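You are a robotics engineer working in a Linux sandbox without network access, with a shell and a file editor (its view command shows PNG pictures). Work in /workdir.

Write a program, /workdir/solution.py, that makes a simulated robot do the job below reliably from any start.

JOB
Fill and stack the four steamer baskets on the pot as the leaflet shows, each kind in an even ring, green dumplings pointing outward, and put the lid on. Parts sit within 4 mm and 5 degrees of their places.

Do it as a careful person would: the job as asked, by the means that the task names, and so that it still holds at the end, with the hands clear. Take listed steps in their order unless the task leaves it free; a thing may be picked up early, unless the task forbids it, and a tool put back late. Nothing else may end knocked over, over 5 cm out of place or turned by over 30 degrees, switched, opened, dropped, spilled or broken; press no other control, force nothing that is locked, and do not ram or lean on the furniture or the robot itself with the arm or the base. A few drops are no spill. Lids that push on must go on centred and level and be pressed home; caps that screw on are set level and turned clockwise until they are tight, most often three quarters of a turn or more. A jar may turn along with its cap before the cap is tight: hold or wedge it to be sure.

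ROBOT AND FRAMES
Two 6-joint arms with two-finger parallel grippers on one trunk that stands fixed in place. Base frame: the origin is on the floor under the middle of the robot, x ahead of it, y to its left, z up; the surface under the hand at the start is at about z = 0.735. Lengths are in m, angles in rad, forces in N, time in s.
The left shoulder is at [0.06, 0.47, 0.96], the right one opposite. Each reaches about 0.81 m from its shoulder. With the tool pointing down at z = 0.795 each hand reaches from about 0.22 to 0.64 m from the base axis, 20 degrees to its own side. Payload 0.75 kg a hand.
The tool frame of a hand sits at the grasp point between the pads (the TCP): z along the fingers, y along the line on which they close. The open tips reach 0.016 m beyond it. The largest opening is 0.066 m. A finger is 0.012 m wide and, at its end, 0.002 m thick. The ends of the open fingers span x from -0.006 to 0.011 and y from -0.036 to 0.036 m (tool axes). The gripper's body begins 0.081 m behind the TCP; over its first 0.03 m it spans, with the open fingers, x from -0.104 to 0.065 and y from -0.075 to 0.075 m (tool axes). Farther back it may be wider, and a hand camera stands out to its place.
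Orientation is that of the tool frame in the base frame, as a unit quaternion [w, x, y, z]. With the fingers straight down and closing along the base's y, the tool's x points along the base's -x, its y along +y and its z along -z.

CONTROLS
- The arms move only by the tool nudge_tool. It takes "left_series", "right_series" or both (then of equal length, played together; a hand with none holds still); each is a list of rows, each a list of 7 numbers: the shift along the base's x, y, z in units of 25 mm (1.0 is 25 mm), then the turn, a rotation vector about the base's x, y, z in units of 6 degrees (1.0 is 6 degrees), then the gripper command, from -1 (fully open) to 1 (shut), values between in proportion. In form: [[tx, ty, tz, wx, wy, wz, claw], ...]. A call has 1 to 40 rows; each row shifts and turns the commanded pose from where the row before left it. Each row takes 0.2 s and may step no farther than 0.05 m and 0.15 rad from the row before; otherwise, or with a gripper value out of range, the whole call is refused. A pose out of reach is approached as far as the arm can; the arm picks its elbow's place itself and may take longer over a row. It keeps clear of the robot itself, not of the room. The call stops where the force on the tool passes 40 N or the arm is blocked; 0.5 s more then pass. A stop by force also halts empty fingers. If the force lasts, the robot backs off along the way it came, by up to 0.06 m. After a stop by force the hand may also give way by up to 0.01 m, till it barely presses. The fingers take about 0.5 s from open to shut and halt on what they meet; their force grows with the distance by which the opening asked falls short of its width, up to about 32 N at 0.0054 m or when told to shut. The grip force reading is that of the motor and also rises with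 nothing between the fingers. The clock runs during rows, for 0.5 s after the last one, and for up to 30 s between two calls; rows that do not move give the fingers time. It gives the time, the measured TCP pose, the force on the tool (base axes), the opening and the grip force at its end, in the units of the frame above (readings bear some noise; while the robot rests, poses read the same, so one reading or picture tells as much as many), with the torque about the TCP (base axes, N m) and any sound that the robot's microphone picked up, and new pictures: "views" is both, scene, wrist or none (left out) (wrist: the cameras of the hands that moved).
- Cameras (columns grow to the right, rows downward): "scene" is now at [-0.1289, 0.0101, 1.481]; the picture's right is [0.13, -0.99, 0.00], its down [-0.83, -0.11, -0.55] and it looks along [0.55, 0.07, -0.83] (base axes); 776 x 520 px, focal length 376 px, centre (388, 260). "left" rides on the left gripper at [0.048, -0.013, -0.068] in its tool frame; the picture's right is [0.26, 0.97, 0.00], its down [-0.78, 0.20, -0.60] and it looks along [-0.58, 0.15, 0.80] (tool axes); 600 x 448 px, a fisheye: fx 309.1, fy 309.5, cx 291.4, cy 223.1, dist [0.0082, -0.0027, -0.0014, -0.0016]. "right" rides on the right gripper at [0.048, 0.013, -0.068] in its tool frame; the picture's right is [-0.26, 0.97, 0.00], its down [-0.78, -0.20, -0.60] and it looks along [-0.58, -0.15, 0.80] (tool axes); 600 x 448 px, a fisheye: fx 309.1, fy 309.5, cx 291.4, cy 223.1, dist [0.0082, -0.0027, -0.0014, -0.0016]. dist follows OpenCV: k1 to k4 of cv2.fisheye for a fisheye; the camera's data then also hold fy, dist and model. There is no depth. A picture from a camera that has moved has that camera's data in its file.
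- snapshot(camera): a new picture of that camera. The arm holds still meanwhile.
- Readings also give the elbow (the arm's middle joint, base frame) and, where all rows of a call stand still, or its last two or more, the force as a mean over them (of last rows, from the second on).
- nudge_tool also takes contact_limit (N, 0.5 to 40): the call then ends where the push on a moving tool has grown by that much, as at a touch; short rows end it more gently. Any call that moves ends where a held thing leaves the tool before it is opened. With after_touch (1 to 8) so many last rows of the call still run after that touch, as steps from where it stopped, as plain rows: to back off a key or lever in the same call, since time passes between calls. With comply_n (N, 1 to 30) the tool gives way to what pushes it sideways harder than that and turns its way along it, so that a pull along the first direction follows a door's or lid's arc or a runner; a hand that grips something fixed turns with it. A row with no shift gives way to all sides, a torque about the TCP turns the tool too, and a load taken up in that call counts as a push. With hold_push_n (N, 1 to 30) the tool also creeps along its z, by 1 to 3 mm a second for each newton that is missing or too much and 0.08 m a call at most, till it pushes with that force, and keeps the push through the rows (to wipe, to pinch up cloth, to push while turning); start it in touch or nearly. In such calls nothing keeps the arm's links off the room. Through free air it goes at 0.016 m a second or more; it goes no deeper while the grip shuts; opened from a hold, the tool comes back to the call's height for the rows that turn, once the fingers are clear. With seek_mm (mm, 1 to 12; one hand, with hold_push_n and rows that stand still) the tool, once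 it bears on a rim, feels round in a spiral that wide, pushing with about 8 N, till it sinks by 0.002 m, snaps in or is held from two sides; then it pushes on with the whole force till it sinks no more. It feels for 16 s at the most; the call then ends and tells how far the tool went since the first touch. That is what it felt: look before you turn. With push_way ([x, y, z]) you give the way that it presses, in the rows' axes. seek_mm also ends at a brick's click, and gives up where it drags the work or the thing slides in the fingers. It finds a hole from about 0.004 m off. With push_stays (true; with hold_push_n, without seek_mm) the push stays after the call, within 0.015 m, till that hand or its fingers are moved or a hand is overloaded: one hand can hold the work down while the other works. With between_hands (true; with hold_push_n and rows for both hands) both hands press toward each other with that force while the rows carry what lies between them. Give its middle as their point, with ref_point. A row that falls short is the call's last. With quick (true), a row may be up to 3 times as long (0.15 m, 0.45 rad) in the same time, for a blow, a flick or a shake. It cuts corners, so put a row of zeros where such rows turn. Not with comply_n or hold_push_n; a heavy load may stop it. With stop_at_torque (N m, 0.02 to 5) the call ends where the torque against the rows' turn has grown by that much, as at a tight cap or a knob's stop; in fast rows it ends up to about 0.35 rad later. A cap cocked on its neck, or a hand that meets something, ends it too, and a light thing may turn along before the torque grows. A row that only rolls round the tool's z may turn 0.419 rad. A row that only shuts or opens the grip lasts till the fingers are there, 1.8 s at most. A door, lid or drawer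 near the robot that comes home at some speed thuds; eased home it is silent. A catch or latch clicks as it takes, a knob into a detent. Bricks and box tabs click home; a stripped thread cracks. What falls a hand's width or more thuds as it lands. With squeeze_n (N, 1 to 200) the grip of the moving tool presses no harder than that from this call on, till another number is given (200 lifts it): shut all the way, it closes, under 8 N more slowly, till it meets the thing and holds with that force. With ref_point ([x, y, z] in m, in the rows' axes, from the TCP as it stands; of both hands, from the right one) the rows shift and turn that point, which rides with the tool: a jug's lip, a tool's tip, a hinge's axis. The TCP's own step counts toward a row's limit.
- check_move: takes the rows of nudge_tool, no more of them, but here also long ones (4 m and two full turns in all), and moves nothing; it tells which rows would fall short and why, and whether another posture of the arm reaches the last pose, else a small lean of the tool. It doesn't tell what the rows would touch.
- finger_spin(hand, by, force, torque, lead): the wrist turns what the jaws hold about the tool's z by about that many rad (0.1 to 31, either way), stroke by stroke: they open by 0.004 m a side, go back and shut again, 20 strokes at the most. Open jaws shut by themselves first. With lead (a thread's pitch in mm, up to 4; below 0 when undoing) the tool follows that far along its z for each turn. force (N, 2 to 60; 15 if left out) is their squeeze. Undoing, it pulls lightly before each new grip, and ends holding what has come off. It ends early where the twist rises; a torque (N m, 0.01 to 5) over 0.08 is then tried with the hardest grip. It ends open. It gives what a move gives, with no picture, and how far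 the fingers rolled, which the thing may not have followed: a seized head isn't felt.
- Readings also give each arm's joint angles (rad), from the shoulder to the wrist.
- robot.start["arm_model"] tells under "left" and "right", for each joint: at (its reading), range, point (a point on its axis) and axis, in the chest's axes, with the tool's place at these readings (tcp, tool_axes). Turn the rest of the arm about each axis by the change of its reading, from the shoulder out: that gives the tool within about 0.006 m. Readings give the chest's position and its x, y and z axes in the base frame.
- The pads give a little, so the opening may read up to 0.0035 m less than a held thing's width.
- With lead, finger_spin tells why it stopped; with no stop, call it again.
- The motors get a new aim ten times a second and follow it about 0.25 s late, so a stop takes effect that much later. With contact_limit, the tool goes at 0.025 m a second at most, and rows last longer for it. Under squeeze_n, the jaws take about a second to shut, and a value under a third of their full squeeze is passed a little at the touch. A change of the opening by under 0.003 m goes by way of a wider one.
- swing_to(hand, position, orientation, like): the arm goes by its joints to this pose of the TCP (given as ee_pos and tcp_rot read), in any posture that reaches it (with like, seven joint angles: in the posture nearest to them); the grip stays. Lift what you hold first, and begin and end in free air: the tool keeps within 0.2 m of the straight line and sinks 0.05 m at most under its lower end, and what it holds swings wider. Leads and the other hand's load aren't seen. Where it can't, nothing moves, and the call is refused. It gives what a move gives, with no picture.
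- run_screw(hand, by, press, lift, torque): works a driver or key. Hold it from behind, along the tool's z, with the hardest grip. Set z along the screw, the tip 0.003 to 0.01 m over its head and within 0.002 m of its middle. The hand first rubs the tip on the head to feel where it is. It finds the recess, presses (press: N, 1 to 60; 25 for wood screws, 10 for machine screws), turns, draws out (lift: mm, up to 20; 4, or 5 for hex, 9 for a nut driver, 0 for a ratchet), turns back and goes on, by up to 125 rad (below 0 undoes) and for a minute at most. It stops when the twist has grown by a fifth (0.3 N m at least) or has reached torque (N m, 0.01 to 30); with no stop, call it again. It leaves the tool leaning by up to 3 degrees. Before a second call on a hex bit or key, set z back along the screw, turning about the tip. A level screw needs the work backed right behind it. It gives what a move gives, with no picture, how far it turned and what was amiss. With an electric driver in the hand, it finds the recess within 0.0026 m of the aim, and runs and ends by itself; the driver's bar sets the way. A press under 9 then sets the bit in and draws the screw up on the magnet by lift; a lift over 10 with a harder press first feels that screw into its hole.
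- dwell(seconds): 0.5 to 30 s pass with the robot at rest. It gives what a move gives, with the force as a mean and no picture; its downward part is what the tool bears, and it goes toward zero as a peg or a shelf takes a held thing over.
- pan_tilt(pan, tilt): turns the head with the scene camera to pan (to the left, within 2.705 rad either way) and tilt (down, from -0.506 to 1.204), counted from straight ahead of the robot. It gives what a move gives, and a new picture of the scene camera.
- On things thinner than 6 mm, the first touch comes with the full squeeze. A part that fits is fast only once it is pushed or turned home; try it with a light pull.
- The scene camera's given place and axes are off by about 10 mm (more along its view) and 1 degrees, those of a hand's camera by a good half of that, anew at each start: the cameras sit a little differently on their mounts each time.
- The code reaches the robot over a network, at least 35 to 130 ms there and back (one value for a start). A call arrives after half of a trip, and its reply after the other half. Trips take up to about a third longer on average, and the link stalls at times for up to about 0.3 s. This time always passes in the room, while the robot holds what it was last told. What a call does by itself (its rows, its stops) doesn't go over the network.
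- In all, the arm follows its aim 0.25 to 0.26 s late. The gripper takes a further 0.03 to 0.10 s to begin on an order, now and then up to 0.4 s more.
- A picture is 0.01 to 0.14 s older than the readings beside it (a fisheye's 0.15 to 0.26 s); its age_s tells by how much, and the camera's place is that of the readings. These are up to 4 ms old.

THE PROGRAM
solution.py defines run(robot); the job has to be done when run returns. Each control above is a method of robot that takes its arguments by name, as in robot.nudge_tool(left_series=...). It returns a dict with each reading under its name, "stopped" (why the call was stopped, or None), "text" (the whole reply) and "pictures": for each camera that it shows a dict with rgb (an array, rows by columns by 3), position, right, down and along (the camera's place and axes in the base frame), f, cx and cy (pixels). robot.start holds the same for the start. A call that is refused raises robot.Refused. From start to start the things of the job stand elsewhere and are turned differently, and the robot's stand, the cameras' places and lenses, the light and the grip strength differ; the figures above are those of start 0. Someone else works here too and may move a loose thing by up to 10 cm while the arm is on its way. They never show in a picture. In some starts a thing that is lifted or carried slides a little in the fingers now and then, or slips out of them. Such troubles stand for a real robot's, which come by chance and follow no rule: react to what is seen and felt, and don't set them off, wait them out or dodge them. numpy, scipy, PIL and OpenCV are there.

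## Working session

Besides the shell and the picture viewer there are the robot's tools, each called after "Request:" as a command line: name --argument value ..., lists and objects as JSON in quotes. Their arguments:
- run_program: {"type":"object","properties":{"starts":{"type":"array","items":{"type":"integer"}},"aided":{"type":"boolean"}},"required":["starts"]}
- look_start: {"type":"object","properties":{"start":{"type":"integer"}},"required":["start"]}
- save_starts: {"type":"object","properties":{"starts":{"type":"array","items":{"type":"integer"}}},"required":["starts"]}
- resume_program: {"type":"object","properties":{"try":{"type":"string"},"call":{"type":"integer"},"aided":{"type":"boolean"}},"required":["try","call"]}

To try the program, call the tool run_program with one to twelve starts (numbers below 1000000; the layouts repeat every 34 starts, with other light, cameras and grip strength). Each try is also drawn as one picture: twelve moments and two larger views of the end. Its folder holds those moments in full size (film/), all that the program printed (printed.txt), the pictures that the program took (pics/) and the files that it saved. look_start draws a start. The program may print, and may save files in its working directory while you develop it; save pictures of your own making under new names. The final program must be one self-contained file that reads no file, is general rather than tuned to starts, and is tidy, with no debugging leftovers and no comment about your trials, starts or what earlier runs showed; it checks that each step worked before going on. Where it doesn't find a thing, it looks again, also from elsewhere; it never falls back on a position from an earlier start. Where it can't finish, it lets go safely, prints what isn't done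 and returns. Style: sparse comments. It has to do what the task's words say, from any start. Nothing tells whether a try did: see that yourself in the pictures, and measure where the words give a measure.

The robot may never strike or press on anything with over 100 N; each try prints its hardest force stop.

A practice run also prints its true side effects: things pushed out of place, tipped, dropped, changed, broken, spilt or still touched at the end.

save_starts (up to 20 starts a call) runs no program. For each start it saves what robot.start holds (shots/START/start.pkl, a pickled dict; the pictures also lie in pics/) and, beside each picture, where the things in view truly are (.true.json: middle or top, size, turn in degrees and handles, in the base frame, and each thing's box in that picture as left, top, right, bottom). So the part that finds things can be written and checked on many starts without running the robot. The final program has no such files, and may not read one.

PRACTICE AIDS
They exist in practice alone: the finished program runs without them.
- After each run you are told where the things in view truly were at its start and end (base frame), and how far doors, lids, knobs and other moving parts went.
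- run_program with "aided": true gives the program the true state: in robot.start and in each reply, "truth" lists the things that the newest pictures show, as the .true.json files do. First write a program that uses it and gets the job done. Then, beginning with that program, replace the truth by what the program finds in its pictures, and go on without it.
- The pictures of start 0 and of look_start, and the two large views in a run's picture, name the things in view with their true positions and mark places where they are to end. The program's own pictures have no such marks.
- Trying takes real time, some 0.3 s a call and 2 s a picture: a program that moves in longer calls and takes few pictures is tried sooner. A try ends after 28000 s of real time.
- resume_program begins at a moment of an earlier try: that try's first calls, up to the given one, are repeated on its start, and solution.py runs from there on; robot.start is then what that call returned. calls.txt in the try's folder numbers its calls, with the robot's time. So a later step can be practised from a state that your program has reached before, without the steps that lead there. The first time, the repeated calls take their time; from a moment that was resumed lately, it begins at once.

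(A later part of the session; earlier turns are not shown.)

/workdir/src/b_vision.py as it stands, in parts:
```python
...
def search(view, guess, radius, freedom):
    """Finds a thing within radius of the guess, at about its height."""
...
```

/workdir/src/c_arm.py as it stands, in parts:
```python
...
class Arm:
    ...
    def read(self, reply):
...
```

Request:
run_program --starts '[0,2,4,9,13,20,24,32]' --aided true

```text
start 0: the program ran to its end; ended at 1870 s after 1288 calls; force stops 0; side effects: none; picture: runs/030_start0/film.png
truly, at the start (base frame, m): steamer pot middle [0.542, 0.025, 0.784], turned -90.0 degrees; bamboo steamer basket middle [0.378, 0.387, 0.774], turned -90.0 degrees; frozen white bun middle [0.31, -0.122, 0.763], turned -3.0 degrees; frozen white bun middle [0.34, -0.215, 0.763], turned -9.0 degrees; frozen white bun middle [0.318, -0.324, 0.763], turned -83.0 degrees; bamboo steamer basket middle [0.378, 0.207, 0.774], turned -53.0 degrees; frozen yellow corn cone middle [0.395, -0.153, 0.764], turned -81.0 degrees; frozen yellow corn cone middle [0.42, -0.215, 0.764], turned -2.0 degrees; frozen yellow corn cone middle [0.42, -0.295, 0.764], turned -9.0 degrees; frozen yellow corn cone middle [0.42, -0.375, 0.764], turned -3.0 degrees; bamboo steamer basket middle [0.604, 0.42, 0.774], turned -166.0 degrees; frozen green dumpling middle [0.5, -0.135, 0.761], turned 8.0 degrees; frozen green dumpling middle [0.489, -0.206, 0.761], turned -126.0 degrees; frozen green dumpling middle [0.309, -0.383, 0.761], turned -13.0 degrees; frozen green dumpling middle [0.488, -0.368, 0.761], turned 101.0 degrees; bamboo steamer basket middle [0.556, 0.207, 0.774], turned 21.0 degrees
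truly, at the end (base frame, m): steamer pot middle [0.368, 0.18, 0.784], turned -91.0 degrees; bamboo steamer basket middle [0.368, 0.179, 0.986], turned -92.0 degrees; bamboo steamer basket middle [0.369, 0.181, 0.842], turned -91.0 degrees; bamboo steamer basket middle [0.368, 0.179, 0.938], turned -92.0 degrees; bamboo steamer basket middle [0.369, 0.18, 0.89], turned -91.0 degrees; woven steamer lid middle [0.368, 0.179, 1.036], turned -76.0 degrees; red tea towel middle [0.41, -0.588, 0.761], its own corners [[0.364, -0.628, 0.749], [0.416, -0.683, 0.742], [0.481, -0.592, 0.742], [0.435, -0.477, 0.742]], 15% lying open; bamboo box middle [0.51, -0.585, 0.768], turned -90.0 degrees
add_piece: the cone isn't where it was
add_piece: the left arm has no clear way
DONE 1866

start 2: the program ran to its end; ended at 1867 s after 1219 calls; force stops 0; side effects: none; picture: runs/030_start2/film.png
truly, at the start (base frame, m): steamer pot middle [0.542, 0.125, 0.784], turned -90.0 degrees; bamboo steamer basket middle [0.354, 0.536, 0.774], turned -163.0 degrees; frozen white bun middle [0.34, -0.035, 0.763], turned 0.0 degrees; frozen white bun middle [0.324, -0.11, 0.763], turned -157.0 degrees; frozen white bun middle [0.34, -0.195, 0.763], turned -5.0 degrees; bamboo steamer basket middle [0.378, 0.307, 0.774], turned -53.0 degrees; frozen yellow corn cone middle [0.42, -0.035, 0.764], turned 8.0 degrees; frozen yellow corn cone middle [0.42, -0.115, 0.764], turned -3.0 degrees; frozen yellow corn cone middle [0.42, -0.195, 0.764], turned -9.0 degrees; frozen yellow corn cone middle [0.42, -0.275, 0.764], turned -3.0 degrees; bamboo steamer basket middle [0.619, 0.531, 0.774], turned 17.0 degrees; frozen green dumpling middle [0.517, -0.02, 0.761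], turned 148.0 degrees; frozen green dumpling middle [0.53, -0.131, 0.761], turned 103.0 degrees; frozen green dumpling middle [0.594, -0.035, 0.761], turned 48.0 degrees; frozen green dumpling middle [0.579, -0.219, 0.761], turned -165.0 degrees; bamboo steamer basket middle [0.556, 0.307, 0.774], turned 21.0 degrees
truly, at the end (base frame, m): steamer pot middle [0.367, 0.305, 0.784], turned -91.0 degrees; bamboo steamer basket middle [0.367, 0.305, 0.986], turned -93.0 degrees; bamboo steamer basket middle [0.368, 0.304, 0.842], turned -93.0 degrees; bamboo steamer basket middle [0.368, 0.304, 0.938], turned -93.0 degrees; bamboo steamer basket middle [0.369, 0.304, 0.89], turned -94.0 degrees; woven steamer lid middle [0.369, 0.305, 1.036], turned -61.0 degrees; red tea towel middle [0.409, -0.488, 0.761], its own corners [[0.364, -0.528, 0.749], [0.416, -0.583, 0.742], [0.481, -0.492, 0.742], [0.434, -0.377, 0.742]], 15% lying open; bamboo box middle [0.51, -0.485, 0.768], turned -90.0 degrees; green napkin middle [0.612, -0.51, 0.758], its own corners [[0.587, -0.494, 0.742], [0.548, -0.458, 0.758], [0.567, -0.493, 0.766], [0.668, -0.602, 0.742]], 21% lying open
add_piece: the left hand missed the cone
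DONE 1863

start 4: the program ran to its end; ended at 808 s after 530 calls; force stops 0; side effects: st corn3 broken; bit~0/3 is still touched; picture: runs/030_start4/film.png
truly, at the start (base frame, m): steamer pot middle [0.594, 0.078, 0.784], turned -90.0 degrees; bamboo steamer basket middle [0.428, 0.439, 0.774], turned -90.0 degrees; frozen white bun middle [0.393, -0.083, 0.763], turned 0.0 degrees; frozen white bun middle [0.409, -0.331, 0.763], turned 79.0 degrees; frozen white bun middle [0.393, -0.243, 0.763], turned -5.0 degrees; bamboo steamer basket middle [0.429, 0.259, 0.774], turned -53.0 degrees; frozen yellow corn cone middle [0.363, -0.152, 0.764], turned -41.0 degrees; frozen yellow corn cone middle [0.473, -0.163, 0.764], turned -2.0 degrees; frozen yellow corn cone middle [0.473, -0.243, 0.764], turned -9.0 degrees; frozen yellow corn cone middle [0.474, -0.323, 0.764], turned -2.0 degrees; bamboo steamer basket middle [0.606, 0.44, 0.774], turned -16.0 degrees; frozen green dumpling middle [0.583, -0.072, 0.761], turned 97.0 degrees; frozen green dumpling middle [0.547, -0.14, 0.761], turned -29.0 degrees; frozen green dumpling middle [0.559, -0.221, 0.761], turned 145.0 degrees; frozen green dumpling middle [0.554, -0.322, 0.761], turned -8.0 degrees; bamboo steamer basket middle [0.607, 0.26, 0.774], turned 21.0 degrees
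truly, at the end (base frame, m): steamer pot middle [0.424, 0.233, 0.784], turned -90.0 degrees; bamboo steamer basket middle [0.43, 0.439, 0.774], turned -90.0 degrees; bamboo steamer basket middle [0.425, 0.233, 0.842], turned -90.0 degrees; frozen yellow corn cone middle [0.381, 0.001, 0.773], turned -15.0 degrees; frozen yellow corn cone middle [0.473, -0.163, 0.764], turned -2.0 degrees; frozen yellow corn cone middle [0.473, -0.243, 0.764], turned -9.0 degrees; frozen yellow corn cone middle [-8.5, 1.4, -59.983], turned 30.0 degrees; bamboo steamer basket middle [0.606, 0.44, 0.774], turned -16.0 degrees; frozen green dumpling middle [0.583, -0.072, 0.761], turned 97.0 degrees; frozen green dumpling middle [0.547, -0.14, 0.761], turned -29.0 degrees; frozen green dumpling middle [0.559, -0.221, 0.761], turned 145.0 degrees; frozen green dumpling middle [0.554, -0.322, 0.761], turned -8.0 degrees; bamboo steamer basket middle [0.424, 0.232, 0.89], turned -90.0 degrees; frozen pink rice purse middle [0.633, -0.082, 0.762], turned 2.0 degrees; frozen pink rice purse middle [0.663, -0.135, 0.762], turned -7.0 degrees; frozen pink rice purse middle [0.64, -0.21, 0.762], turned -84.0 degrees
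add_piece: the cone didn't come up
add_piece: the left hand missed the cone
add_piece: the left hand missed the cone
add_piece: the left hand missed the cone
add_piece: something is in the left hand's way
FAILED at the cones GiveUp("something is in the left hand's way")

start 9: the program ran to its end; ended at 251 s after 129 calls; force stops 0; side effects: none; picture: runs/030_start9/film.png
truly, at the start (base frame, m): steamer pot middle [0.542, 0.125, 0.784], turned -90.0 degrees; bamboo steamer basket middle [0.358, 0.588, 0.773], turned -37.0 degrees; frozen white bun middle [0.296, -0.032, 0.763], turned 101.0 degrees; frozen white bun middle [0.312, -0.118, 0.763], turned 110.0 degrees; frozen white bun middle [0.34, -0.195, 0.763], turned -5.0 degrees; bamboo steamer basket middle [0.378, 0.307, 0.774], turned -53.0 degrees; frozen yellow corn cone middle [0.376, -0.013, 0.764], turned -36.0 degrees; frozen yellow corn cone middle [0.42, -0.115, 0.764], turned -3.0 degrees; frozen yellow corn cone middle [0.42, -0.195, 0.764], turned -9.0 degrees; frozen yellow corn cone middle [0.42, -0.275, 0.764], turned -3.0 degrees; bamboo steamer basket middle [0.621, 0.549, 0.774], turned 116.0 degrees; frozen green dumpling middle [0.477, -0.08, 0.761], turned -102.0 degrees; frozen green dumpling middle [0.303, -0.29, 0.761], turned 98.0 degrees; frozen green dumpling middle [0.586, -0.113, 0.761], turned -62.0 degrees; frozen green dumpling middle [0.51, -0.237, 0.761], turned 77.0 degrees; bamboo steamer basket middle [0.556, 0.307, 0.774], turned 21.0 degrees
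truly, at the end (base frame, m): steamer pot middle [0.542, 0.125, 0.784], turned -90.0 degrees; bamboo steamer basket middle [0.358, 0.588, 0.773], turned -37.0 degrees; frozen white bun middle [0.296, -0.032, 0.763], turned 101.0 degrees; frozen white bun middle [0.312, -0.118, 0.763], turned 110.0 degrees; frozen white bun middle [0.34, -0.195, 0.763], turned -5.0 degrees; bamboo steamer basket middle [0.555, 0.306, 0.796], turned -63.0 degrees; frozen yellow corn cone middle [0.376, -0.013, 0.764], turned -36.0 degrees; frozen yellow corn cone middle [0.42, -0.115, 0.764], turned -3.0 degrees; frozen yellow corn cone middle [0.42, -0.195, 0.764], turned -9.0 degrees; frozen yellow corn cone middle [0.42, -0.275, 0.764], turned -3.0 degrees; bamboo steamer basket middle [0.621, 0.549, 0.774], turned 116.0 degrees; frozen green dumpling middle [0.477, -0.08, 0.761], turned -102.0 degrees; frozen green dumpling middle [0.303, -0.29, 0.761], turned 98.0 degrees; frozen green dumpling middle [0.586, -0.113, 0.761], turned -62.0 degrees; frozen green dumpling middle [0.51, -0.237, 0.761], turned 77.0 degrees; bamboo steamer basket middle [0.709, 0.314, 0.774], turned 29.0 degrees
move_vessel: the basket doesn't sit in the basket
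move_vessel: the basket isn't in sight
move_vessel: the basket isn't in sight
move_vessel: the basket isn't in sight
move_vessel: the basket isn't in sight
FAILED at bringing the pot within reach GiveUp("the basket isn't in sight")

start 13: the program ran to its end; ended at 2014 s after 1360 calls; force stops 0; side effects: none; picture: runs/030_start13/film.png
truly, at the start (base frame, m): steamer pot middle [0.542, 0.125, 0.784], turned -90.0 degrees; bamboo steamer basket middle [0.369, 0.564, 0.774], turned 86.0 degrees; frozen white bun middle [0.334, -0.096, 0.763], turned -74.0 degrees; frozen white bun middle [0.511, -0.178, 0.763], turned -138.0 degrees; frozen white bun middle [0.309, -0.188, 0.763], turned 12.0 degrees; bamboo steamer basket middle [0.378, 0.307, 0.774], turned -53.0 degrees; frozen yellow corn cone middle [0.42, -0.035, 0.764], turned 8.0 degrees; frozen yellow corn cone middle [0.42, -0.115, 0.764], turned -3.0 degrees; frozen yellow corn cone middle [0.42, -0.195, 0.764], turned -9.0 degrees; frozen yellow corn cone middle [0.42, -0.275, 0.764], turned -3.0 degrees; bamboo steamer basket middle [0.575, 0.522, 0.774], turned 5.0 degrees; frozen green dumpling middle [0.494, -0.022, 0.761], turned 154.0 degrees; frozen green dumpling middle [0.5, -0.115, 0.761], turned 6.0 degrees; frozen green dumpling middle [0.531, -0.273, 0.761], turned -18.0 degrees; frozen green dumpling middle [0.304, -0.269, 0.761], turned -119.0 degrees; bamboo steamer basket middle [0.556, 0.307, 0.774], turned 21.0 degrees
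truly, at the end (base frame, m): steamer pot middle [0.383, 0.365, 0.784], turned -90.0 degrees; bamboo steamer basket middle [0.385, 0.365, 0.986], turned -90.0 degrees; bamboo steamer basket middle [0.383, 0.366, 0.842], turned -91.0 degrees; bamboo steamer basket middle [0.384, 0.367, 0.938], turned -91.0 degrees; bamboo steamer basket middle [0.384, 0.367, 0.89], turned -91.0 degrees; woven steamer lid middle [0.385, 0.365, 1.036], turned -45.0 degrees; red tea towel middle [0.409, -0.488, 0.761], its own corners [[0.364, -0.528, 0.749], [0.416, -0.583, 0.742], [0.481, -0.492, 0.742], [0.434, -0.377, 0.742]], 15% lying open; bamboo box middle [0.51, -0.485, 0.768], turned -90.0 degrees; green napkin middle [0.612, -0.51, 0.758], its own corners [[0.587, -0.494, 0.742], [0.548, -0.458, 0.758], [0.567, -0.493, 0.766], [0.668, -0.602, 0.742]], 21% lying open
move_vessel: the pot isn't where it was
add_piece: the right hand missed the cone
DONE 2010

start 20: the program ran to its end; ended at 1482 s after 1021 calls; force stops 0; side effects: st corn0 broken; picture: runs/030_start20/film.png
truly, at the start (base frame, m): steamer pot middle [0.592, 0.175, 0.784], turned -90.0 degrees; bamboo steamer basket middle [0.424, 0.578, 0.774], turned 4.0 degrees; frozen white bun middle [0.361, 0.034, 0.763], turned -31.0 degrees; frozen white bun middle [0.347, -0.222, 0.763], turned -50.0 degrees; frozen white bun middle [0.39, -0.145, 0.763], turned -5.0 degrees; bamboo steamer basket middle [0.428, 0.357, 0.774], turned -53.0 degrees; frozen yellow corn cone middle [0.47, 0.015, 0.764], turned 8.0 degrees; frozen yellow corn cone middle [0.47, -0.065, 0.764], turned -3.0 degrees; frozen yellow corn cone middle [0.47, -0.145, 0.764], turned -9.0 degrees; frozen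 yellow corn cone middle [0.47, -0.225, 0.764], turned -3.0 degrees; bamboo steamer basket middle [0.679, 0.578, 0.774], turned -89.0 degrees; frozen green dumpling middle [0.55, 0.015, 0.761], turned 8.0 degrees; frozen green dumpling middle [0.354, -0.089, 0.761], turned -170.0 degrees; frozen green dumpling middle [0.563, -0.163, 0.761], turned 180.0 degrees; frozen green dumpling middle [0.629, -0.002, 0.761], turned 42.0 degrees; bamboo steamer basket middle [0.606, 0.357, 0.774], turned 21.0 degrees
truly, at the end (base frame, m): steamer pot middle [0.419, 0.355, 0.784], turned -89.0 degrees; bamboo steamer basket middle [0.423, 0.578, 0.774], turned 4.0 degrees; frozen white bun middle [0.401, 0.321, 0.843], turned -179.0 degrees; frozen white bun middle [0.458, 0.356, 0.843], turned -137.0 degrees; bamboo steamer basket middle [0.418, 0.355, 0.842], turned -88.0 degrees; frozen yellow corn cone middle [-8.5, -1.5, -59.983], turned 8.0 degrees; frozen yellow corn cone middle [0.461, 0.356, 0.892], turned -133.0 degrees; frozen yellow corn cone middle [0.378, 0.353, 0.892], turned -50.0 degrees; frozen yellow corn cone middle [0.421, 0.313, 0.892], turned -59.0 degrees; bamboo steamer basket middle [0.679, 0.578, 0.774], turned -89.0 degrees; frozen green dumpling middle [0.55, 0.015, 0.761], turned 8.0 degrees; frozen green dumpling middle [0.354, -0.089, 0.761], turned -170.0 degrees; frozen green dumpling middle [0.563, -0.163, 0.761], turned 180.0 degrees; frozen green dumpling middle [0.629, -0.002, 0.761], turned 42.0 degrees; bamboo steamer basket middle [0.42, 0.354, 0.89], turned -89.0 degrees; frozen pink rice purse middle [0.569, -0.076, 0.762], turned 13.0 degrees
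add_piece: something is in the left hand's way
add_piece: the left hand missed the cone
add_piece: no cone is in sight
add_piece: no cone is in sight
add_piece: no cone is in sight
add_piece: no cone is in sight
FAILED at the cones GiveUp('no cone is in sight')

start 24: the program ran to its end; ended at 1382 s after 988 calls; force stops 0; side effects: none; picture: runs/030_start24/film.png
truly, at the start (base frame, m): steamer pot middle [0.541, 0.033, 0.784], turned -90.0 degrees; bamboo steamer basket middle [0.375, 0.394, 0.774], turned -90.0 degrees; frozen white bun middle [0.514, -0.387, 0.763], turned 145.0 degrees; frozen white bun middle [0.34, -0.208, 0.763], turned -8.0 degrees; frozen white bun middle [0.341, -0.288, 0.763], turned -5.0 degrees; bamboo steamer basket middle [0.376, 0.214, 0.774], turned -53.0 degrees; frozen yellow corn cone middle [0.42, -0.127, 0.764], turned 8.0 degrees; frozen yellow corn cone middle [0.42, -0.207, 0.764], turned -2.0 degrees; frozen yellow corn cone middle [0.421, -0.287, 0.764], turned -9.0 degrees; frozen yellow corn cone middle [0.421, -0.367, 0.764], turned -2.0 degrees; bamboo steamer basket middle [0.587, 0.464, 0.774], turned 55.0 degrees; frozen green dumpling middle [0.492, -0.117, 0.761], turned 32.0 degrees; frozen green dumpling middle [0.5, -0.207, 0.761], turned 6.0 degrees; frozen green dumpling middle [0.514, -0.305, 0.761], turned 103.0 degrees; frozen green dumpling middle [0.29, -0.35, 0.761], turned 149.0 degrees; bamboo steamer basket middle [0.658, 0.237, 0.774], turned 94.0 degrees
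truly, at the end (base frame, m): steamer pot middle [0.376, 0.188, 0.784], turned -90.0 degrees; bamboo steamer basket middle [0.376, 0.394, 0.774], turned -90.0 degrees; bamboo steamer basket middle [0.375, 0.186, 0.89], turned -91.0 degrees; frozen yellow corn cone middle [0.42, -0.127, 0.764], turned 8.0 degrees; frozen yellow corn cone middle [0.422, -0.206, 0.764], turned -3.0 degrees; frozen yellow corn cone middle [0.339, -0.026, 0.764], turned 18.0 degrees; frozen yellow corn cone middle [0.375, -0.208, 0.764], turned -6.0 degrees; bamboo steamer basket middle [0.587, 0.464, 0.774], turned 55.0 degrees; frozen green dumpling middle [0.492, -0.117, 0.761], turned 32.0 degrees; frozen green dumpling middle [0.5, -0.207, 0.761], turned 6.0 degrees; frozen green dumpling middle [0.514, -0.305, 0.761], turned 103.0 degrees; frozen green dumpling middle [0.29, -0.35, 0.761], turned 149.0 degrees; bamboo steamer basket middle [0.375, 0.187, 0.842], turned -91.0 degrees; frozen pink rice purse middle [0.567, -0.127, 0.762], turned 111.0 degrees; frozen pink rice purse middle [0.608, -0.231, 0.762], turned 167.0 degrees; frozen pink rice purse middle [0.581, -0.286, 0.762], turned 4.0 degrees
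add_piece: the right hand missed the cone
add_piece: the cone isn't where it was
add_piece: the right hand missed the cone
add_piece: the cone didn't come up
add_piece: the left hand missed the cone
FAILED at the cones GiveUp('the left hand missed the cone')

start 32: the program ran to its end; ended at 1881 s after 1284 calls; force stops 0; side effects: st corn3 broken; picture: runs/030_start32/film.png
truly, at the start (base frame, m): steamer pot middle [0.542, 0.125, 0.784], turned -90.0 degrees; bamboo steamer basket middle [0.378, 0.487, 0.774], turned -90.0 degrees; frozen white bun middle [0.34, -0.035, 0.763], turned 0.0 degrees; frozen white bun middle [0.296, -0.12, 0.763], turned 147.0 degrees; frozen white bun middle [0.34, -0.195, 0.763], turned -5.0 degrees; bamboo steamer basket middle [0.378, 0.307, 0.774], turned -53.0 degrees; frozen yellow corn cone middle [0.606, -0.142, 0.764], turned 175.0 degrees; frozen yellow corn cone middle [0.42, -0.115, 0.764], turned -3.0 degrees; frozen yellow corn cone middle [0.42, -0.195, 0.764], turned -9.0 degrees; frozen yellow corn cone middle [0.42, -0.275, 0.764], turned -3.0 degrees; bamboo steamer basket middle [0.629, 0.546, 0.774], turned -124.0 degrees; frozen green dumpling middle [0.431, -0.013, 0.761], turned -42.0 degrees; frozen green dumpling middle [0.527, -0.25, 0.761], turned 5.0 degrees; frozen green dumpling middle [0.492, -0.117, 0.761], turned 166.0 degrees; frozen green dumpling middle [0.611, -0.304, 0.761], turned -103.0 degrees; bamboo steamer basket middle [0.556, 0.307, 0.774], turned 21.0 degrees
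truly, at the end (base frame, m): steamer pot middle [0.373, 0.28, 0.784], turned -91.0 degrees; bamboo steamer basket middle [0.38, 0.487, 0.774], turned -90.0 degrees; frozen white bun middle [0.412, 0.278, 0.843], turned -66.0 degrees; frozen white bun middle [0.355, 0.246, 0.843], turned -157.0 degrees; bamboo steamer basket middle [0.374, 0.279, 0.842], turned -91.0 degrees; frozen yellow corn cone middle [0.416, 0.278, 0.892], turned 97.0 degrees; frozen yellow corn cone middle [0.332, 0.279, 0.892], turned 129.0 degrees; frozen yellow corn cone middle [0.375, 0.237, 0.892], turned 179.0 degrees; frozen yellow corn cone middle [-8.55, 1.45, -59.983], turned 29.0 degrees; bamboo steamer basket middle [0.629, 0.546, 0.774], turned -124.0 degrees; frozen green dumpling middle [0.431, -0.013, 0.761], turned -42.0 degrees; frozen green dumpling middle [0.527, -0.25, 0.761], turned 5.0 degrees; frozen green dumpling middle [0.492, -0.117, 0.761], turned 166.0 degrees; frozen green dumpling middle [0.611, -0.304, 0.761], turned -103.0 degrees; bamboo steamer basket middle [0.375, 0.278, 0.89], turned -91.0 degrees; frozen pink rice purse middle [0.673, 0.158, 0.762], turned -176.0 degrees
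add_piece: the left hand missed the cone
add_piece: the cone didn't come up
add_piece: no cone is in sight
add_piece: no cone is in sight
add_piece: no cone is in sight
add_piece: no cone is in sight
add_piece: no cone is in sight
FAILED at the cones GiveUp('no cone is in sight')
```

```bash
cd /workdir; cat > tmp/cn.py <<'E'
import sys,re,glob
for d in sorted(glob.glob('/workdir/runs/'+sys.argv[1]+'_*')):
    L=open(d+'/trace.txt').read().split('\n'); print(d[-10:])
    for i,l in enumerate(L):
        if re.search(r'take . cone',l):
            out=[]; 
            mv=[x for x in L[i-3:i] if ' mv ' in x][-1]
            for x in L[i+1:i+40]:
                m=re.search(r'sq ask (\S+) w (\S+) f (\S+)',x)
                if m: out.append('%s/%s/%s'%m.groups())
                elif 'EXC' in x: out.append(x.split('EXC')[1][8:45]); break
                elif '->' in x: out.append('|')
                elif ' mv ' in x: out.append('mv')
                elif '!!' in x: out.append(x[12:80])
                else: break
            print(' ',l.split()[1],l.split()[3],re.search(r'err\[.*?\]',mv).group(0),' '.join(out))
E
python3 tmp/cn.py 030
```

```text
030_start0
  c259 r err[0.7 0.1 -0.3] 39.15/39.1/0.2 38.95/38.9/0.0 38.85/38.7/0.1 38.65/38.5/0.0 38.45/38.2/0.1 38.25/38.1/0.1 37.95/37.8/0.2 37.65/37.6/0.4 37.35/37.5/0.8 37.15/37.4/1.2 | mv 37.15/37.4/1.5 37.15/37.4/1.1 mv
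  c337 l err[-0.5 0.3 2.1] 39.15/39.0/0.1 38.75/38.5/0.2 38.25/38.2/0.1 37.95/37.9/0.1 37.65/37.5/0.0 37.45/37.4/0.1 37.15/37.0/0.1 36.95/37.0/0.6 36.75/37.0/1.4 | mv 36.75/37.0/0.8 36.75/37.0/0.5 mv
  c435 r err[-0.2 -0.1 0.7] 39.05/38.9/0.0 38.95/38.9/0.1 38.55/38.5/0.1 38.35/38.4/0.7 38.25/38.2/0.6 37.95/38.1/0.9 | mv 37.95/38.2/0.6 37.95/38.2/0.4 mv
  c507 l err[-0.5 0.4 -0.9] 39.15/39.0/0.1 38.95/38.9/0.2 38.55/38.7/0.3 38.25/38.4/1.1 | mv 38.25/38.4/0.9 38.25/38.4/1.1 mv
  c575 r err[0.3 0.6 -1.3] 39.15/39.1/0.0 38.75/38.9/0.6 38.55/38.7/0.9 | mv 38.55/38.7/0.8 38.55/38.7/0.9 mv
  c615 r err[-0.0 -0.2 -0.0] 39.15/39.1/0.1 38.95/38.9/0.1 38.55/38.5/0.1 38.25/38.2/0.1 38.05/37.9/0.1 37.95/37.9/0.0 37.65/37.6/0.7 37.45/37.5/0.8 37.25/37.5/1.2 | mv 37.25/37.5/1.3 37.25/37.5/1.2 mv
  c713 l err[-0.2 0.2 -0.3] 39.15/39.0/0.1 38.95/38.7/0.1 38.85/38.7/0.0 38.55/38.4/0.1 38.45/38.2/0.1 38.25/38.2/0.0 38.05/37.9/0.1 37.65/37.6/0.2 37.45/37.6/0.2 37.25/37.5/1.7 | mv 37.25/37.5/1.1 37.25/37.5/1.2 mv
  c812 r err[0.7 0.1 -0.5] 39.05/38.9/0.1 38.95/38.9/0.1 38.65/38.5/0.0 38.35/38.4/0.1 38.05/38.2/1.5 | mv 38.05/38.2/1.1 38.05/38.2/1.0 mv
  c852 l err[0.6 -1.0 -1.0] 39.15/39.0/0.1 38.95/38.7/0.1 38.85/38.7/0.0 38.65/38.5/0.1 38.25/38.1/0.1 37.85/37.9/0.8 37.55/37.6/1.1 37.45/37.6/1.4 | mv 37.45/37.6/1.6 37.45/37.6/1.4 mv
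30_start13
  c272 r err[-0.6 -0.3 -0.6] 38.95/38.7/0.1 38.65/38.7/0.1 38.25/38.1/0.1 38.05/38.1/0.0 37.75/37.8/0.9 'the right hand missed the cone')
  c447 r err[0.6 -0.4 -0.3] 39.05/39.0/0.1 38.95/39.0/0.1 38.55/38.4/0.1 38.35/38.4/0.1 38.05/37.8/0.0 37.95/37.8/0.2 37.65/37.8/1.1 | mv 37.65/37.8/0.7 37.65/37.8/0.8 mv
  c512 l err[-0.3 -0.1 0.7] 39.05/39.0/0.1 38.95/39.0/0.1 38.55/38.4/0.1 38.35/38.4/0.1 38.05/38.1/0.1 37.75/37.8/0.2 37.45/37.4/0.9 37.15/37.4/0.9 | mv 37.15/37.4/1.1 37.15/37.4/1.1 mv
  c594 r err[0.5 -0.4 0.2] 39.05/39.0/0.1 38.95/39.0/0.1 38.65/38.7/0.2 38.35/38.1/1.0 38.05/38.1/0.9 37.95/38.1/1.0 | mv 37.95/38.1/0.5 37.95/38.1/0.8 mv
  c663 l err[-0.4 -0.2 -0.2] 39.05/39.0/0.1 38.95/38.7/0.1 38.65/38.7/0.1 38.35/38.4/0.3 38.05/38.1/0.6 37.75/38.1/1.3 | mv 37.75/38.1/0.8 37.75/38.1/1.1 mv
  c721 r err[-0.0 -0.0 -0.1] 39.05/39.0/0.1 38.95/39.0/0.2 38.65/38.7/0.1 38.35/38.1/0.0 38.05/38.1/0.1 37.95/37.8/0.1 37.65/37.8/0.1 37.45/37.8/1.3 | mv 37.45/37.8/1.4 37.45/37.8/0.9 mv
  c802 l err[0.1 -0.1 1.6] 39.05/39.0/0.1 38.75/38.7/0.1 38.35/38.4/1.4 | mv 38.35/38.4/2.0 38.35/38.4/1.8 mv
  c838 r err[-0.4 -0.5 0.7] 39.05/39.0/0.1 38.75/38.4/0.3 38.35/38.4/0.2 38.05/38.4/0.8 | mv 38.05/38.4/1.1 38.05/38.4/1.2 mv
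  c904 l err[-0.5 0.5 -0.9] 39.05/39.0/0.1 38.95/39.0/0.1 38.55/38.4/0.6 38.35/38.4/0.4 38.05/38.1/1.4 | mv 38.05/38.1/1.9 38.05/38.1/1.9 mv
030_start2
  c234 r err[0.1 -0.6 -0.1] 38.85/38.7/0.1 38.35/38.3/0.1 37.95/37.8/0.1 37.75/37.6/0.1 37.55/37.4/0.2 37.45/37.4/0.1 37.25/37.4/0.2 37.05/37.2/0.8 36.85/37.0/1.0 | mv 36.85/37.0/1.0 36.85/37.0/1.1 mv
  c324 l err[0.0 0.0 1.7] 39.05/38.9/0.1 38.65/38.5/0.1 38.55/38.5/0.0 38.35/38.3/0.0 38.15/37.8/0.1 37.95/37.8/0.1 37.55/37.4/0.5 37.25/37.4/1.1 | mv 37.25/37.4/1.1 37.25/37.4/0.9 mv
  c393 r err[0.1 -0.2 -1.2] 39.05/38.9/0.1 38.65/38.5/0.4 38.35/38.5/0.8 38.15/38.5/0.9 | mv 38.15/38.5/0.7 38.15/38.5/0.9 mv
  c456 l err[0.3 -0.0 -1.0] 39.05/39.4/1.4 'the left hand missed the cone')
  c472 l err[0.3 -0.1 0.3] 39.05/38.9/0.0 38.85/38.7/0.2 38.65/38.5/0.2 38.35/38.5/1.1 | mv 38.35/38.5/0.9 38.35/38.5/0.8 mv
  c532 r err[-0.0 -0.4 -1.4] 38.85/38.7/0.1 38.55/38.5/0.1 38.35/38.3/0.0 38.15/38.1/0.1 37.95/37.8/0.1 37.75/37.8/0.3 37.45/37.6/0.9 | mv 37.45/37.6/0.9 37.45/37.6/0.9 mv
  c623 l err[-0.2 0.8 0.8] 39.05/38.9/0.0 38.85/38.7/0.1 38.65/38.5/0.2 38.55/38.5/0.1 38.35/38.3/0.0 38.15/38.1/0.0 37.95/37.8/0.1 37.55/37.4/0.8 37.45/37.6/0.4 37.25/37.4/1.1 | mv 37.25/37.4/0.8 37.25/37.4/0.9 mv
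  c725 r err[0.4 -0.3 -1.1] 38.85/38.5/0.1 38.55/38.5/0.1 38.35/38.3/0.0 37.95/37.8/0.6 37.75/37.8/1.0 37.55/37.8/1.4 | mv 37.55/37.8/2.4 37.55/37.8/2.4 mv
  c790 l err[-0.1 0.2 -0.7] 39.05/39.2/0.6 38.85/38.7/0.2 38.55/38.5/0.0 38.35/38.3/1.0 38.15/38.3/0.3 37.95/38.1/1.2 | mv 37.95/38.1/0.6 37.95/38.1/0.8 mv
30_start20
  c238 r err[-0.6 -0.2 0.4] 39.15/38.9/0.1 38.85/38.9/0.4 38.65/38.4/0.2 38.55/38.4/0.1 38.35/38.4/0.1 38.15/38.2/0.1 38.05/38.2/0.1 37.85/37.7/0.3 37.65/37.7/0.5 37.55/37.7/0.6 37.35/37.4/0.8 37.15/37.4/1.9 | mv 37.15/37.4/1.4 37.15/37.4/1.6 mv
  c330 l err[0.2 0.0 0.4] 38.85/38.6/0.4 38.35/38.6/1.1 | mv 38.35/38.6/1.4 38.35/38.6/1.3 mv
  c380 r err[0.5 0.2 0.3] 38.85/38.6/0.1 38.35/38.4/0.3 38.05/38.4/1.6 | mv 38.05/38.4/1.3 38.05/38.4/1.3 mv
  c454 l err[0.3 -0.4 -1.1] 38.85/38.6/0.0 38.35/38.4/0.9 38.15/38.4/1.5 | mv 38.15/38.4/1.2 38.15/38.4/1.1 mv
  c502 r err[0.1 0.1 0.7] 39.15/38.9/0.1 38.75/38.6/1.0 38.55/38.6/1.1 38.35/38.4/1.7 | mv 38.35/38.4/2.2 38.35/38.4/2.0 mv
  c602 l err[0.0 -0.7 0.6] 39.15/38.9/0.2 38.75/38.6/0.0 38.35/38.2/0.1 38.15/37.9/0.2 38.05/37.9/0.1 37.95/37.9/0.0 37.55/37.7/0.3 37.35/37.4/0.9 37.15/37.4/1.6 | mv 37.15/37.4/1.6 37.15/37.4/1.4 mv
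  c715 r err[-0.2 -0.1 0.7] 38.85/38.6/0.1 38.75/38.6/0.1 38.55/38.4/0.3 38.15/38.2/1.1 38.05/38.4/1.6 | mv 38.05/38.4/1.8 38.05/38.4/1.8 mv
  c776 l err[-0.3 -0.3 -0.2] 39.15/38.9/0.1 38.75/38.6/0.2 38.55/38.4/0.2 38.15/38.4/0.1 38.05/37.9/0.1 37.85/37.9/0.1 37.65/37.7/0.2 37.55/37.4/0.1 37.35/37.2/0.0 36.95/36.7/0.1 36.75/36.5/0.1 36.45/36.5/0.1 36.15/36.0/0.2 35.95/36.0/0.0 35.75/35.5/0.1 35.65/35.5/0.1 35.45/35.5/0.1 'the left hand missed the cone')
30_start24
  c268 r err[-0.3 -0.5 0.3] 39.05/38.9/0.1 38.75/38.6/0.1 38.35/38.3/0.1 38.05/38.0/0.2 37.75/38.0/0.4 'the right hand missed the cone')
  c447 r err[0.8 -0.0 1.4] 39.05/38.9/0.1 38.75/38.3/0.1 38.35/38.3/0.1 38.05/38.0/0.0 37.75/38.0/0.1 37.45/37.3/0.1 37.05/37.3/0.8 | mv 37.05/37.3/0.7 37.05/37.3/0.7 mv
  c545 r err[-0.3 0.2 -0.4] 39.05/38.9/0.1 38.75/38.6/0.1 38.35/38.6/0.2 'the right hand missed the cone')
  c719 r err[-0.9 0.3 -0.5] 39.05/38.9/0.1 38.75/38.6/0.1 38.35/38.3/0.5 38.05/38.3/0.6 | mv 38.05/38.3/0.2 38.05/38.3/0.2 mv
  c766 r err[-0.1 -0.1 0.6] 39.05/38.9/0.1 38.75/38.6/0.1 38.35/38.3/0.1 38.05/38.3/0.7 | mv 38.05/38.3/0.6 38.05/38.3/0.9 mv
  c827 l err[-0.7 -0.4 -0.2] 39.05/38.9/0.1 38.75/38.6/0.0 38.35/38.3/0.1 38.05/38.0/0.5 37.75/38.0/0.3 'the left hand missed the cone')
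30_start32
  c260 r err[0.1 -0.2 -0.7] 38.95/38.8/0.1 38.75/38.6/0.1 38.55/38.4/0.1 38.35/38.2/0.1 37.95/37.8/0.2 37.75/37.6/0.1 37.35/37.2/0.1 36.95/36.8/0.0 36.55/36.4/0.1 36.15/36.0/0.3 35.75/36.0/1.1 | mv 35.75/36.4/2.9 35.75/36.4/3.0 mv
  c370 l err[0.0 -0.2 -0.7] 39.15/39.0/0.1 38.75/38.4/0.1 38.55/38.4/0.1 38.15/38.0/0.5 37.95/38.0/0.5 37.75/37.8/0.8 37.55/37.6/0.1 37.15/37.0/0.0 36.75/36.6/0.0 36.55/36.4/0.1 36.15/36.0/0.1 35.75/35.6/0.1 35.35/35.2/0.1 'the left hand missed the cone')
  c514 r err[0.4 -0.5 0.1] 39.15/39.0/0.1 38.75/38.4/0.1 38.55/38.4/0.0 38.15/38.2/0.8 37.95/38.2/0.9 | mv 37.95/38.2/1.2 37.95/38.2/1.1 mv
  c586 l err[0.3 0.5 -0.9] 39.15/39.2/0.6 38.95/38.8/0.4 38.75/38.8/0.2 38.55/38.6/1.1 38.35/38.6/1.2 | mv 38.35/38.6/1.1 38.35/38.6/1.1 mv
  c663 r err[-0.4 -0.2 0.6] 38.95/38.8/0.1 38.55/38.4/0.1 38.15/38.0/0.4 37.75/37.8/0.5 37.55/37.6/1.0 37.35/37.6/1.3 | mv 37.35/37.6/1.4 37.35/37.6/1.1 mv
  c818 l err[0.4 -0.2 1.8] 38.95/38.8/0.1 38.55/38.4/0.0 38.15/38.0/0.1 37.75/37.6/0.1 37.35/37.2/0.1 37.15/37.0/0.1 36.75/36.4/0.2 36.55/36.6/0.1 36.15/36.2/1.4 | mv 36.15/36.2/1.2 36.15/36.2/1.5 mv
  c935 r err[-1.7 -0.2 3.2] 38.95/38.8/0.1 38.55/38.6/0.1 38.35/38.2/0.1 37.95/38.0/0.2 37.75/37.8/0.6 37.55/37.6/0.6 37.35/37.6/1.1 | mv 37.35/37.6/1.2 37.35/37.6/1.2 mv
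  c1034 l err[0.3 -0.1 -0.1] 38.95/38.8/0.3 38.55/38.8/1.3 | mv 38.55/38.4/0.1 38.55/38.4/0.1 mv
  c1076 l err[0.5 0.0 -0.0] 39.15/39.0/0.0 38.75/38.6/0.0 38.55/38.4/0.5 38.35/38.4/0.4 38.15/38.2/1.0 37.95/38.2/1.4 | mv 37.95/38.2/1.2 37.95/38.2/1.0 mv
030_start4
  c262 r err[-1.3 -0.0 -2.0] 38.85/38.5/0.1 38.55/38.4/0.1 38.45/38.2/0.1 38.15/37.9/0.1 38.05/37.9/0.1 37.85/37.6/0.1 37.65/37.6/0.6 37.45/37.5/0.9 37.25/37.5/1.4 | mv 37.25/37.5/1.4 37.25/37.5/1.3 mv
  c365 l err[-0.2 0.6 -0.2] 39.15/39.0/0.1 38.75/38.5/0.1 38.55/38.5/0.1 38.45/38.2/0.2 37.95/37.8/0.2 37.55/37.4/0.1 37.45/37.4/0.1 37.15/37.0/0.1 36.65/36.4/0.1 36.55/36.6/0.4 36.25/36.7/2.0 | mv 36.25/36.4/0.0 36.25/36.4/0.0 mv
  c446 r err[0.4 0.6 0.8] 38.85/38.7/0.9 38.75/38.7/0.3 38.35/38.5/1.4 | mv 38.35/38.5/0.8 38.35/38.5/0.8 mv
  c476 l err[-0.4 0.2 1.3] 39.15/39.6/2.2 'the left hand missed the cone')
  c491 l err[0.4 0.0 1.2] 38.95/39.4/2.2 'the left hand missed the cone')
  c510 l err[-0.1 0.0 -1.6] 39.15/39.8/2.8 'the left hand missed the cone')
030_start9
```

```bash
cd /workdir; p(){ awk -v a=$2 -v b=$3 '{c=substr($2,2)+0; if (c>=a && c<=b && $3!="sq") print}' runs/030_start$1/trace.txt | cut -c8-175; }; echo 32; p 32 245 372 | grep -v "^$" | head -42; echo; grep -A3 "check_hold" runs/030_start32/trace.txt | grep -e "->" | tail -4; grep -A3 "check_hold" runs/030_start0/trace.txt | grep -e "->" | sed -n 8,11p
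```

```text
32
c245     fit v245 basket q0.89 s0.21 d[-1.0 -0.2 0.0] t0.2
c247     mv l n2 to 452.9 250.7 916.1 err[0.4 -0.4 0.2] rot0.1 F[-6 4 -2] w7.2 q4,5,6[-0.0 1.3 1.8] calls2
c248     mv l n1 to 452.9 250.7 906.1 err[1.3 -0.9 1.3] rot0.4 F[-3 2 6] w7.2 q4,5,6[-0.0 1.3 1.8] calls1
c248     let_go l 0.023
c250     mv l n1 to 452.9 250.7 952.1 err[-1.8 -0.4 -0.4] rot0.4 F[1 0 -3] w23.2 q4,5,6[-0.0 1.4 1.8] calls1
c250   look_down_on basket(381.5 272.6 918.0 y-92.1 t0.4)
c251     mv l n1 to 376.4 253.3 1008.0 err[0.6 1.3 2.6] rot0.7 F[5 -4 0] w66.0 q4,5,6[-0.0 1.5 1.9] calls1
c252     fit v252 basket q0.83 s0.79 d[-0.4 -0.5 -0.1] t0.4
c252     -> basket(381.2 272.1 918.0 y-92.1 t0.4)
c252 ==== 5 the cones
c252 inspect cone
c252   look_down_on basket(381.2 272.1 918.0 y-92.1 t0.4) [24]
c253     mv l n1 to 376.0 252.8 1008.0 err[-0.0 0.4 -0.0] rot0.3 F[-5 3 -2] w66.0 q4,5,6[-0.0 1.5 1.9] calls1
c254     fit v254 basket q0.82 s0.79 d[0.2 -0.5 0.1] t0.3
c254     -> basket(381.3 271.6 918.0 y-91.4 t0.3)
c254   -> 
c255 note_food [v255]
c255   -> bun0 cone4 dumpling4 purse4
c255 pick r cone(417.0 -281.7 746.9 y0.0 t0.0)
c256   mv r n1 to 418.0 -280.0 823.6 err[-5.6 1.0 1.8] rot1.0 F[-4 -1 2] w58.2 q4,5,6[0.1 0.9 -0.6] calls1
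c257   fit v257 cone q1.00 s1.00 d[1.2 0.0 0.1] t0.0
c260   mv r n2 to 419.2 -280.0 767.7 err[0.1 -0.2 -0.7] rot0.2 F[1 -0 -2] w58.2 q4,5,6[0.1 0.7 -0.6] calls3
c260   take r cone(418.2 -281.7 747.0 y60.0 t0.0)
c355     -> width 36.0 force 0.9
c356   mv r n1 to 419.2 -280.0 775.7 err[-4.0 -2.7 -4.0] rot0.6 F[5 3 -0] w36.4 q4,5,6[0.1 0.7 -0.6] calls1
c359   mv r n1 to 419.2 -280.0 823.7 err[-0.9 -2.3 -4.3] rot1.0 F[0 0 -4] w36.4 q4,5,6[0.1 0.9 -0.6] calls1
c359 put_down r
c360   mv r n3 to 339.6 8.8 825.4 err[-0.4 0.1 -0.5] rot0.3 F[-5 -8 1] w36.4 q4,5,6[0.1 1.2 -0.6] calls1
c361   mv r n1 to 339.6 8.8 775.4 err[0.3 1.7 1.1] rot0.2 F[-2 -4 2] w36.4 q4,5,6[0.1 1.2 -0.6] calls1
c361   let_go r 0.052
c363   mv r n1 to 339.6 8.8 825.4 err[2.6 3.5 0.3] rot0.1 F[0 1 -4] w52.4 q4,5,6[0.1 1.3 -0.6] calls1
c364 mv r n1 to 330.0 -480.0 1100.0 err[-0.1 -4.6 5.3] rot0.5 F[1 1 -1] w52.4 q4,5,6[0.1 1.7 -0.1] calls1
c364 pick l cone(340.2 1.7 747.0 y90.0 t0.0)
c365   mv l n1 to 341.6 3.1 823.7 err[-1.3 -2.2 -3.0] rot0.5 F[-5 9 0] w58.0 q4,5,6[-0.0 1.3 1.8] calls1
c366   fit v366 cone q1.00 s1.00 d[0.2 1.2 0.3] t0.0
c370   mv l n2 to 341.9 4.2 768.0 err[0.0 -0.2 -0.7] rot0.9 F[0 1 -0] w58.0 q4,5,6[-0.0 1.2 1.8] calls4
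c370   take l cone(340.5 2.8 747.3 y45.0 t0.0)

   436 c244       -> -1.0 76.1 -10.7 rot[0.1 0.1 -0.0] was -0.7 76.0 -10.4
   977 c649     -> 3.7 1.1 20.7 rot[-0.0 -2.6 -0.0] was 0.5 0.0 18.9
  1335 c919     -> 0.7 -0.2 24.1 rot[-0.1 1.1 0.0] was 2.4 0.0 24.9
  1699 c1178     -> 2.6 1.0 19.6 rot[0.1 -2.0 0.0] was 0.7 0.0 19.2
  1286 c938       -> -2.3 76.0 -9.1 rot[-0.3 0.4 2.8] was -0.4 76.0 -9.0
  1349 c974     -> 1.9 0.2 23.2 rot[0.0 -0.9 -0.5] was 2.1 0.0 22.7
  1406 c1007     -> 1.8 0.1 23.0 rot[-0.0 -0.5 0.3] was 2.5 -0.0 22.2
  1463 c1041     -> 3.1 0.3 23.8 rot[0.0 -0.7 -0.7] was 3.0 -0.0 23.1
```

```bash
cd /workdir; cat > tmp/cn2.py <<'E'
import sys,re,glob
for d in sorted(glob.glob('/workdir/runs/'+sys.argv[1]+'_*')):
    L=open(d+'/trace.txt').read().split('\n')
    for i,l in enumerate(L):
        m=re.search(r'take l cone\((\S+) (\S+) (\S+)',l)
        if m:
            mv=[x for x in L[i-3:i] if ' mv ' in x][-1]; g=re.search(r'to (\S+) (\S+) (\S+) err\[(\S+) (\S+) (\S+)\]',mv); hz=float(g[3])+float(g[6])
            w=[x for x in L[i+1:i+40] if '-> width' in x or 'EXC' in x][0]
            if 'EXC' in w: continue
            lift=[x for x in L[i+1:i+40] if ' mv ' in x][0]
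            ch=[x for x in L[i+1:i+50] if ' was ' in x or 'EXC' in x][0]
            print(d[-7:],l.split()[1],'pz %s'%m[3],'hand-p %.1f'%(hz-float(m[3])),w.split('->')[1],re.search(r'err\[.*?\]',lift)[0],ch[18:].strip()[:70])
E
python3 tmp/cn2.py 030; tail -5 runs/030_start32/calls.txt | cut -c1-200
```

```text
_start0 c337 pz 746.7 hand-p 22.8  width 37.0 force 1.5 err[-1.1 1.4 -5.4] 1.8 0.4 23.1 rot[-0.2 0.8 -0.0] was 1.9 0.0 23.0
_start0 c507 pz 746.7 hand-p 19.8  width 38.4 force 1.1 err[-2.0 1.8 -6.4] 0.3 0.3 20.9 rot[0.1 0.5 -0.0] was 1.1 0.0 20.9
_start0 c713 pz 746.8 hand-p 20.4  width 37.5 force 1.8 err[-0.0 -0.9 0.1] 3.5 -0.1 21.7 rot[-0.3 0.2 -0.0] was 3.8 -0.0 19.6
_start0 c852 pz 746.6 hand-p 19.7  width 37.6 force 1.3 err[-0.7 3.0 -5.3] -0.7 0.2 22.5 rot[-0.1 0.1 0.0] was -0.8 -0.0 22.1
start13 c512 pz 747.4 hand-p 21.4  width 37.4 force 0.9 err[0.1 0.4 -3.5] 3.0 0.2 20.2 rot[0.0 0.6 -0.0] was 3.0 0.0 21.8
start13 c663 pz 747.4 hand-p 20.5  width 38.1 force 1.1 err[-0.0 4.0 -5.2] 2.1 0.1 17.7 rot[0.0 0.9 0.0] was 1.2 0.0 19.6
start13 c802 pz 747.4 hand-p 22.3  width 38.4 force 1.4 err[-0.0 -0.0 -5.6] 2.6 0.2 21.4 rot[0.1 0.9 0.0] was 2.8 -0.0 22.9
start13 c904 pz 747.3 hand-p 19.8  width 38.1 force 1.5 err[1.6 -0.3 -3.1] 3.2 0.1 17.4 rot[0.2 0.8 -0.0] was 3.5 0.0 19.3
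_start2 c324 pz 747.5 hand-p 22.4  width 37.4 force 0.9 err[-0.6 0.4 -4.5] 2.8 0.0 21.6 rot[0.1 0.7 -0.0] was 0.6 -0.0 23.6
_start2 c472 pz 747.5 hand-p 21.0  width 38.5 force 1.3 err[-1.5 2.1 -4.8] 3.6 0.1 20.4 rot[-0.0 0.8 0.0] was 4.2 0.0 22.1
_start2 c623 pz 747.4 hand-p 21.5  width 37.4 force 1.0 err[0.7 -0.5 -2.2] 3.5 0.1 18.4 rot[0.0 1.7 0.0] was 1.9 -0.0 20.4
_start2 c790 pz 747.6 hand-p 20.0  width 38.1 force 1.0 err[-2.3 3.0 -7.3] 5.0 0.1 18.2 rot[0.0 0.9 -0.0] was 4.0 0.0 20.2
start20 c330 pz 747.6 hand-p 21.1  width 38.6 force 1.3 err[-0.0 0.6 -3.0] 1.4 0.1 21.1 rot[-0.1 1.2 0.0] was 1.0 -0.0 22.5
start20 c454 pz 747.7 hand-p 19.6  width 38.4 force 1.4 err[-0.6 3.0 -7.3] 1.4 0.3 18.2 rot[0.1 0.8 -0.0] was 0.5 0.0 20.4
start20 c602 pz 747.6 hand-p 21.3  width 37.4 force 1.6 err[0.0 -1.3 -3.6] 3.5 0.1 19.3 rot[0.0 1.2 0.0] was 0.8 -0.0 20.9
start32 c586 pz 759.0 hand-p 19.8  width 38.6 force 1.5 err[2.0 -0.4 -3.6] 3.7 1.1 20.7 rot[-0.0 -2.6 -0.0] was 0.5 0.0 18.9
start32 c818 pz 759.6 hand-p 22.5  width 36.2 force 1.3 err[0.3 -0.6 -4.7] 0.7 -0.2 24.1 rot[-0.1 1.1 0.0] was 2.4 0.0 24.9
start32 c1034 pz 762.7 hand-p 20.6  width 38.8 force 1.4 err[-0.9 1.3 -3.8] Mishap("the cone didn't come up")
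start32 c1076 pz 754.9 hand-p 20.7  width 38.2 force 1.0 err[3.4 -0.5 -3.8] > 2.6 1.0 19.6 rot[0.1 -2.0 0.0] was 0.7 0.0 19.2
_start4 c365 pz 746.8 hand-p 20.5  width 36.7 force 2.0 err[-0.7 0.5 -2.3] Mishap("the cone didn't come up")
1280 1875.2 s snapshot
1281 1878.3 s nudge_tool
1282 1878.4 s snapshot
1283 1880.6 s nudge_tool
1284 1880.7 s snapshot
```

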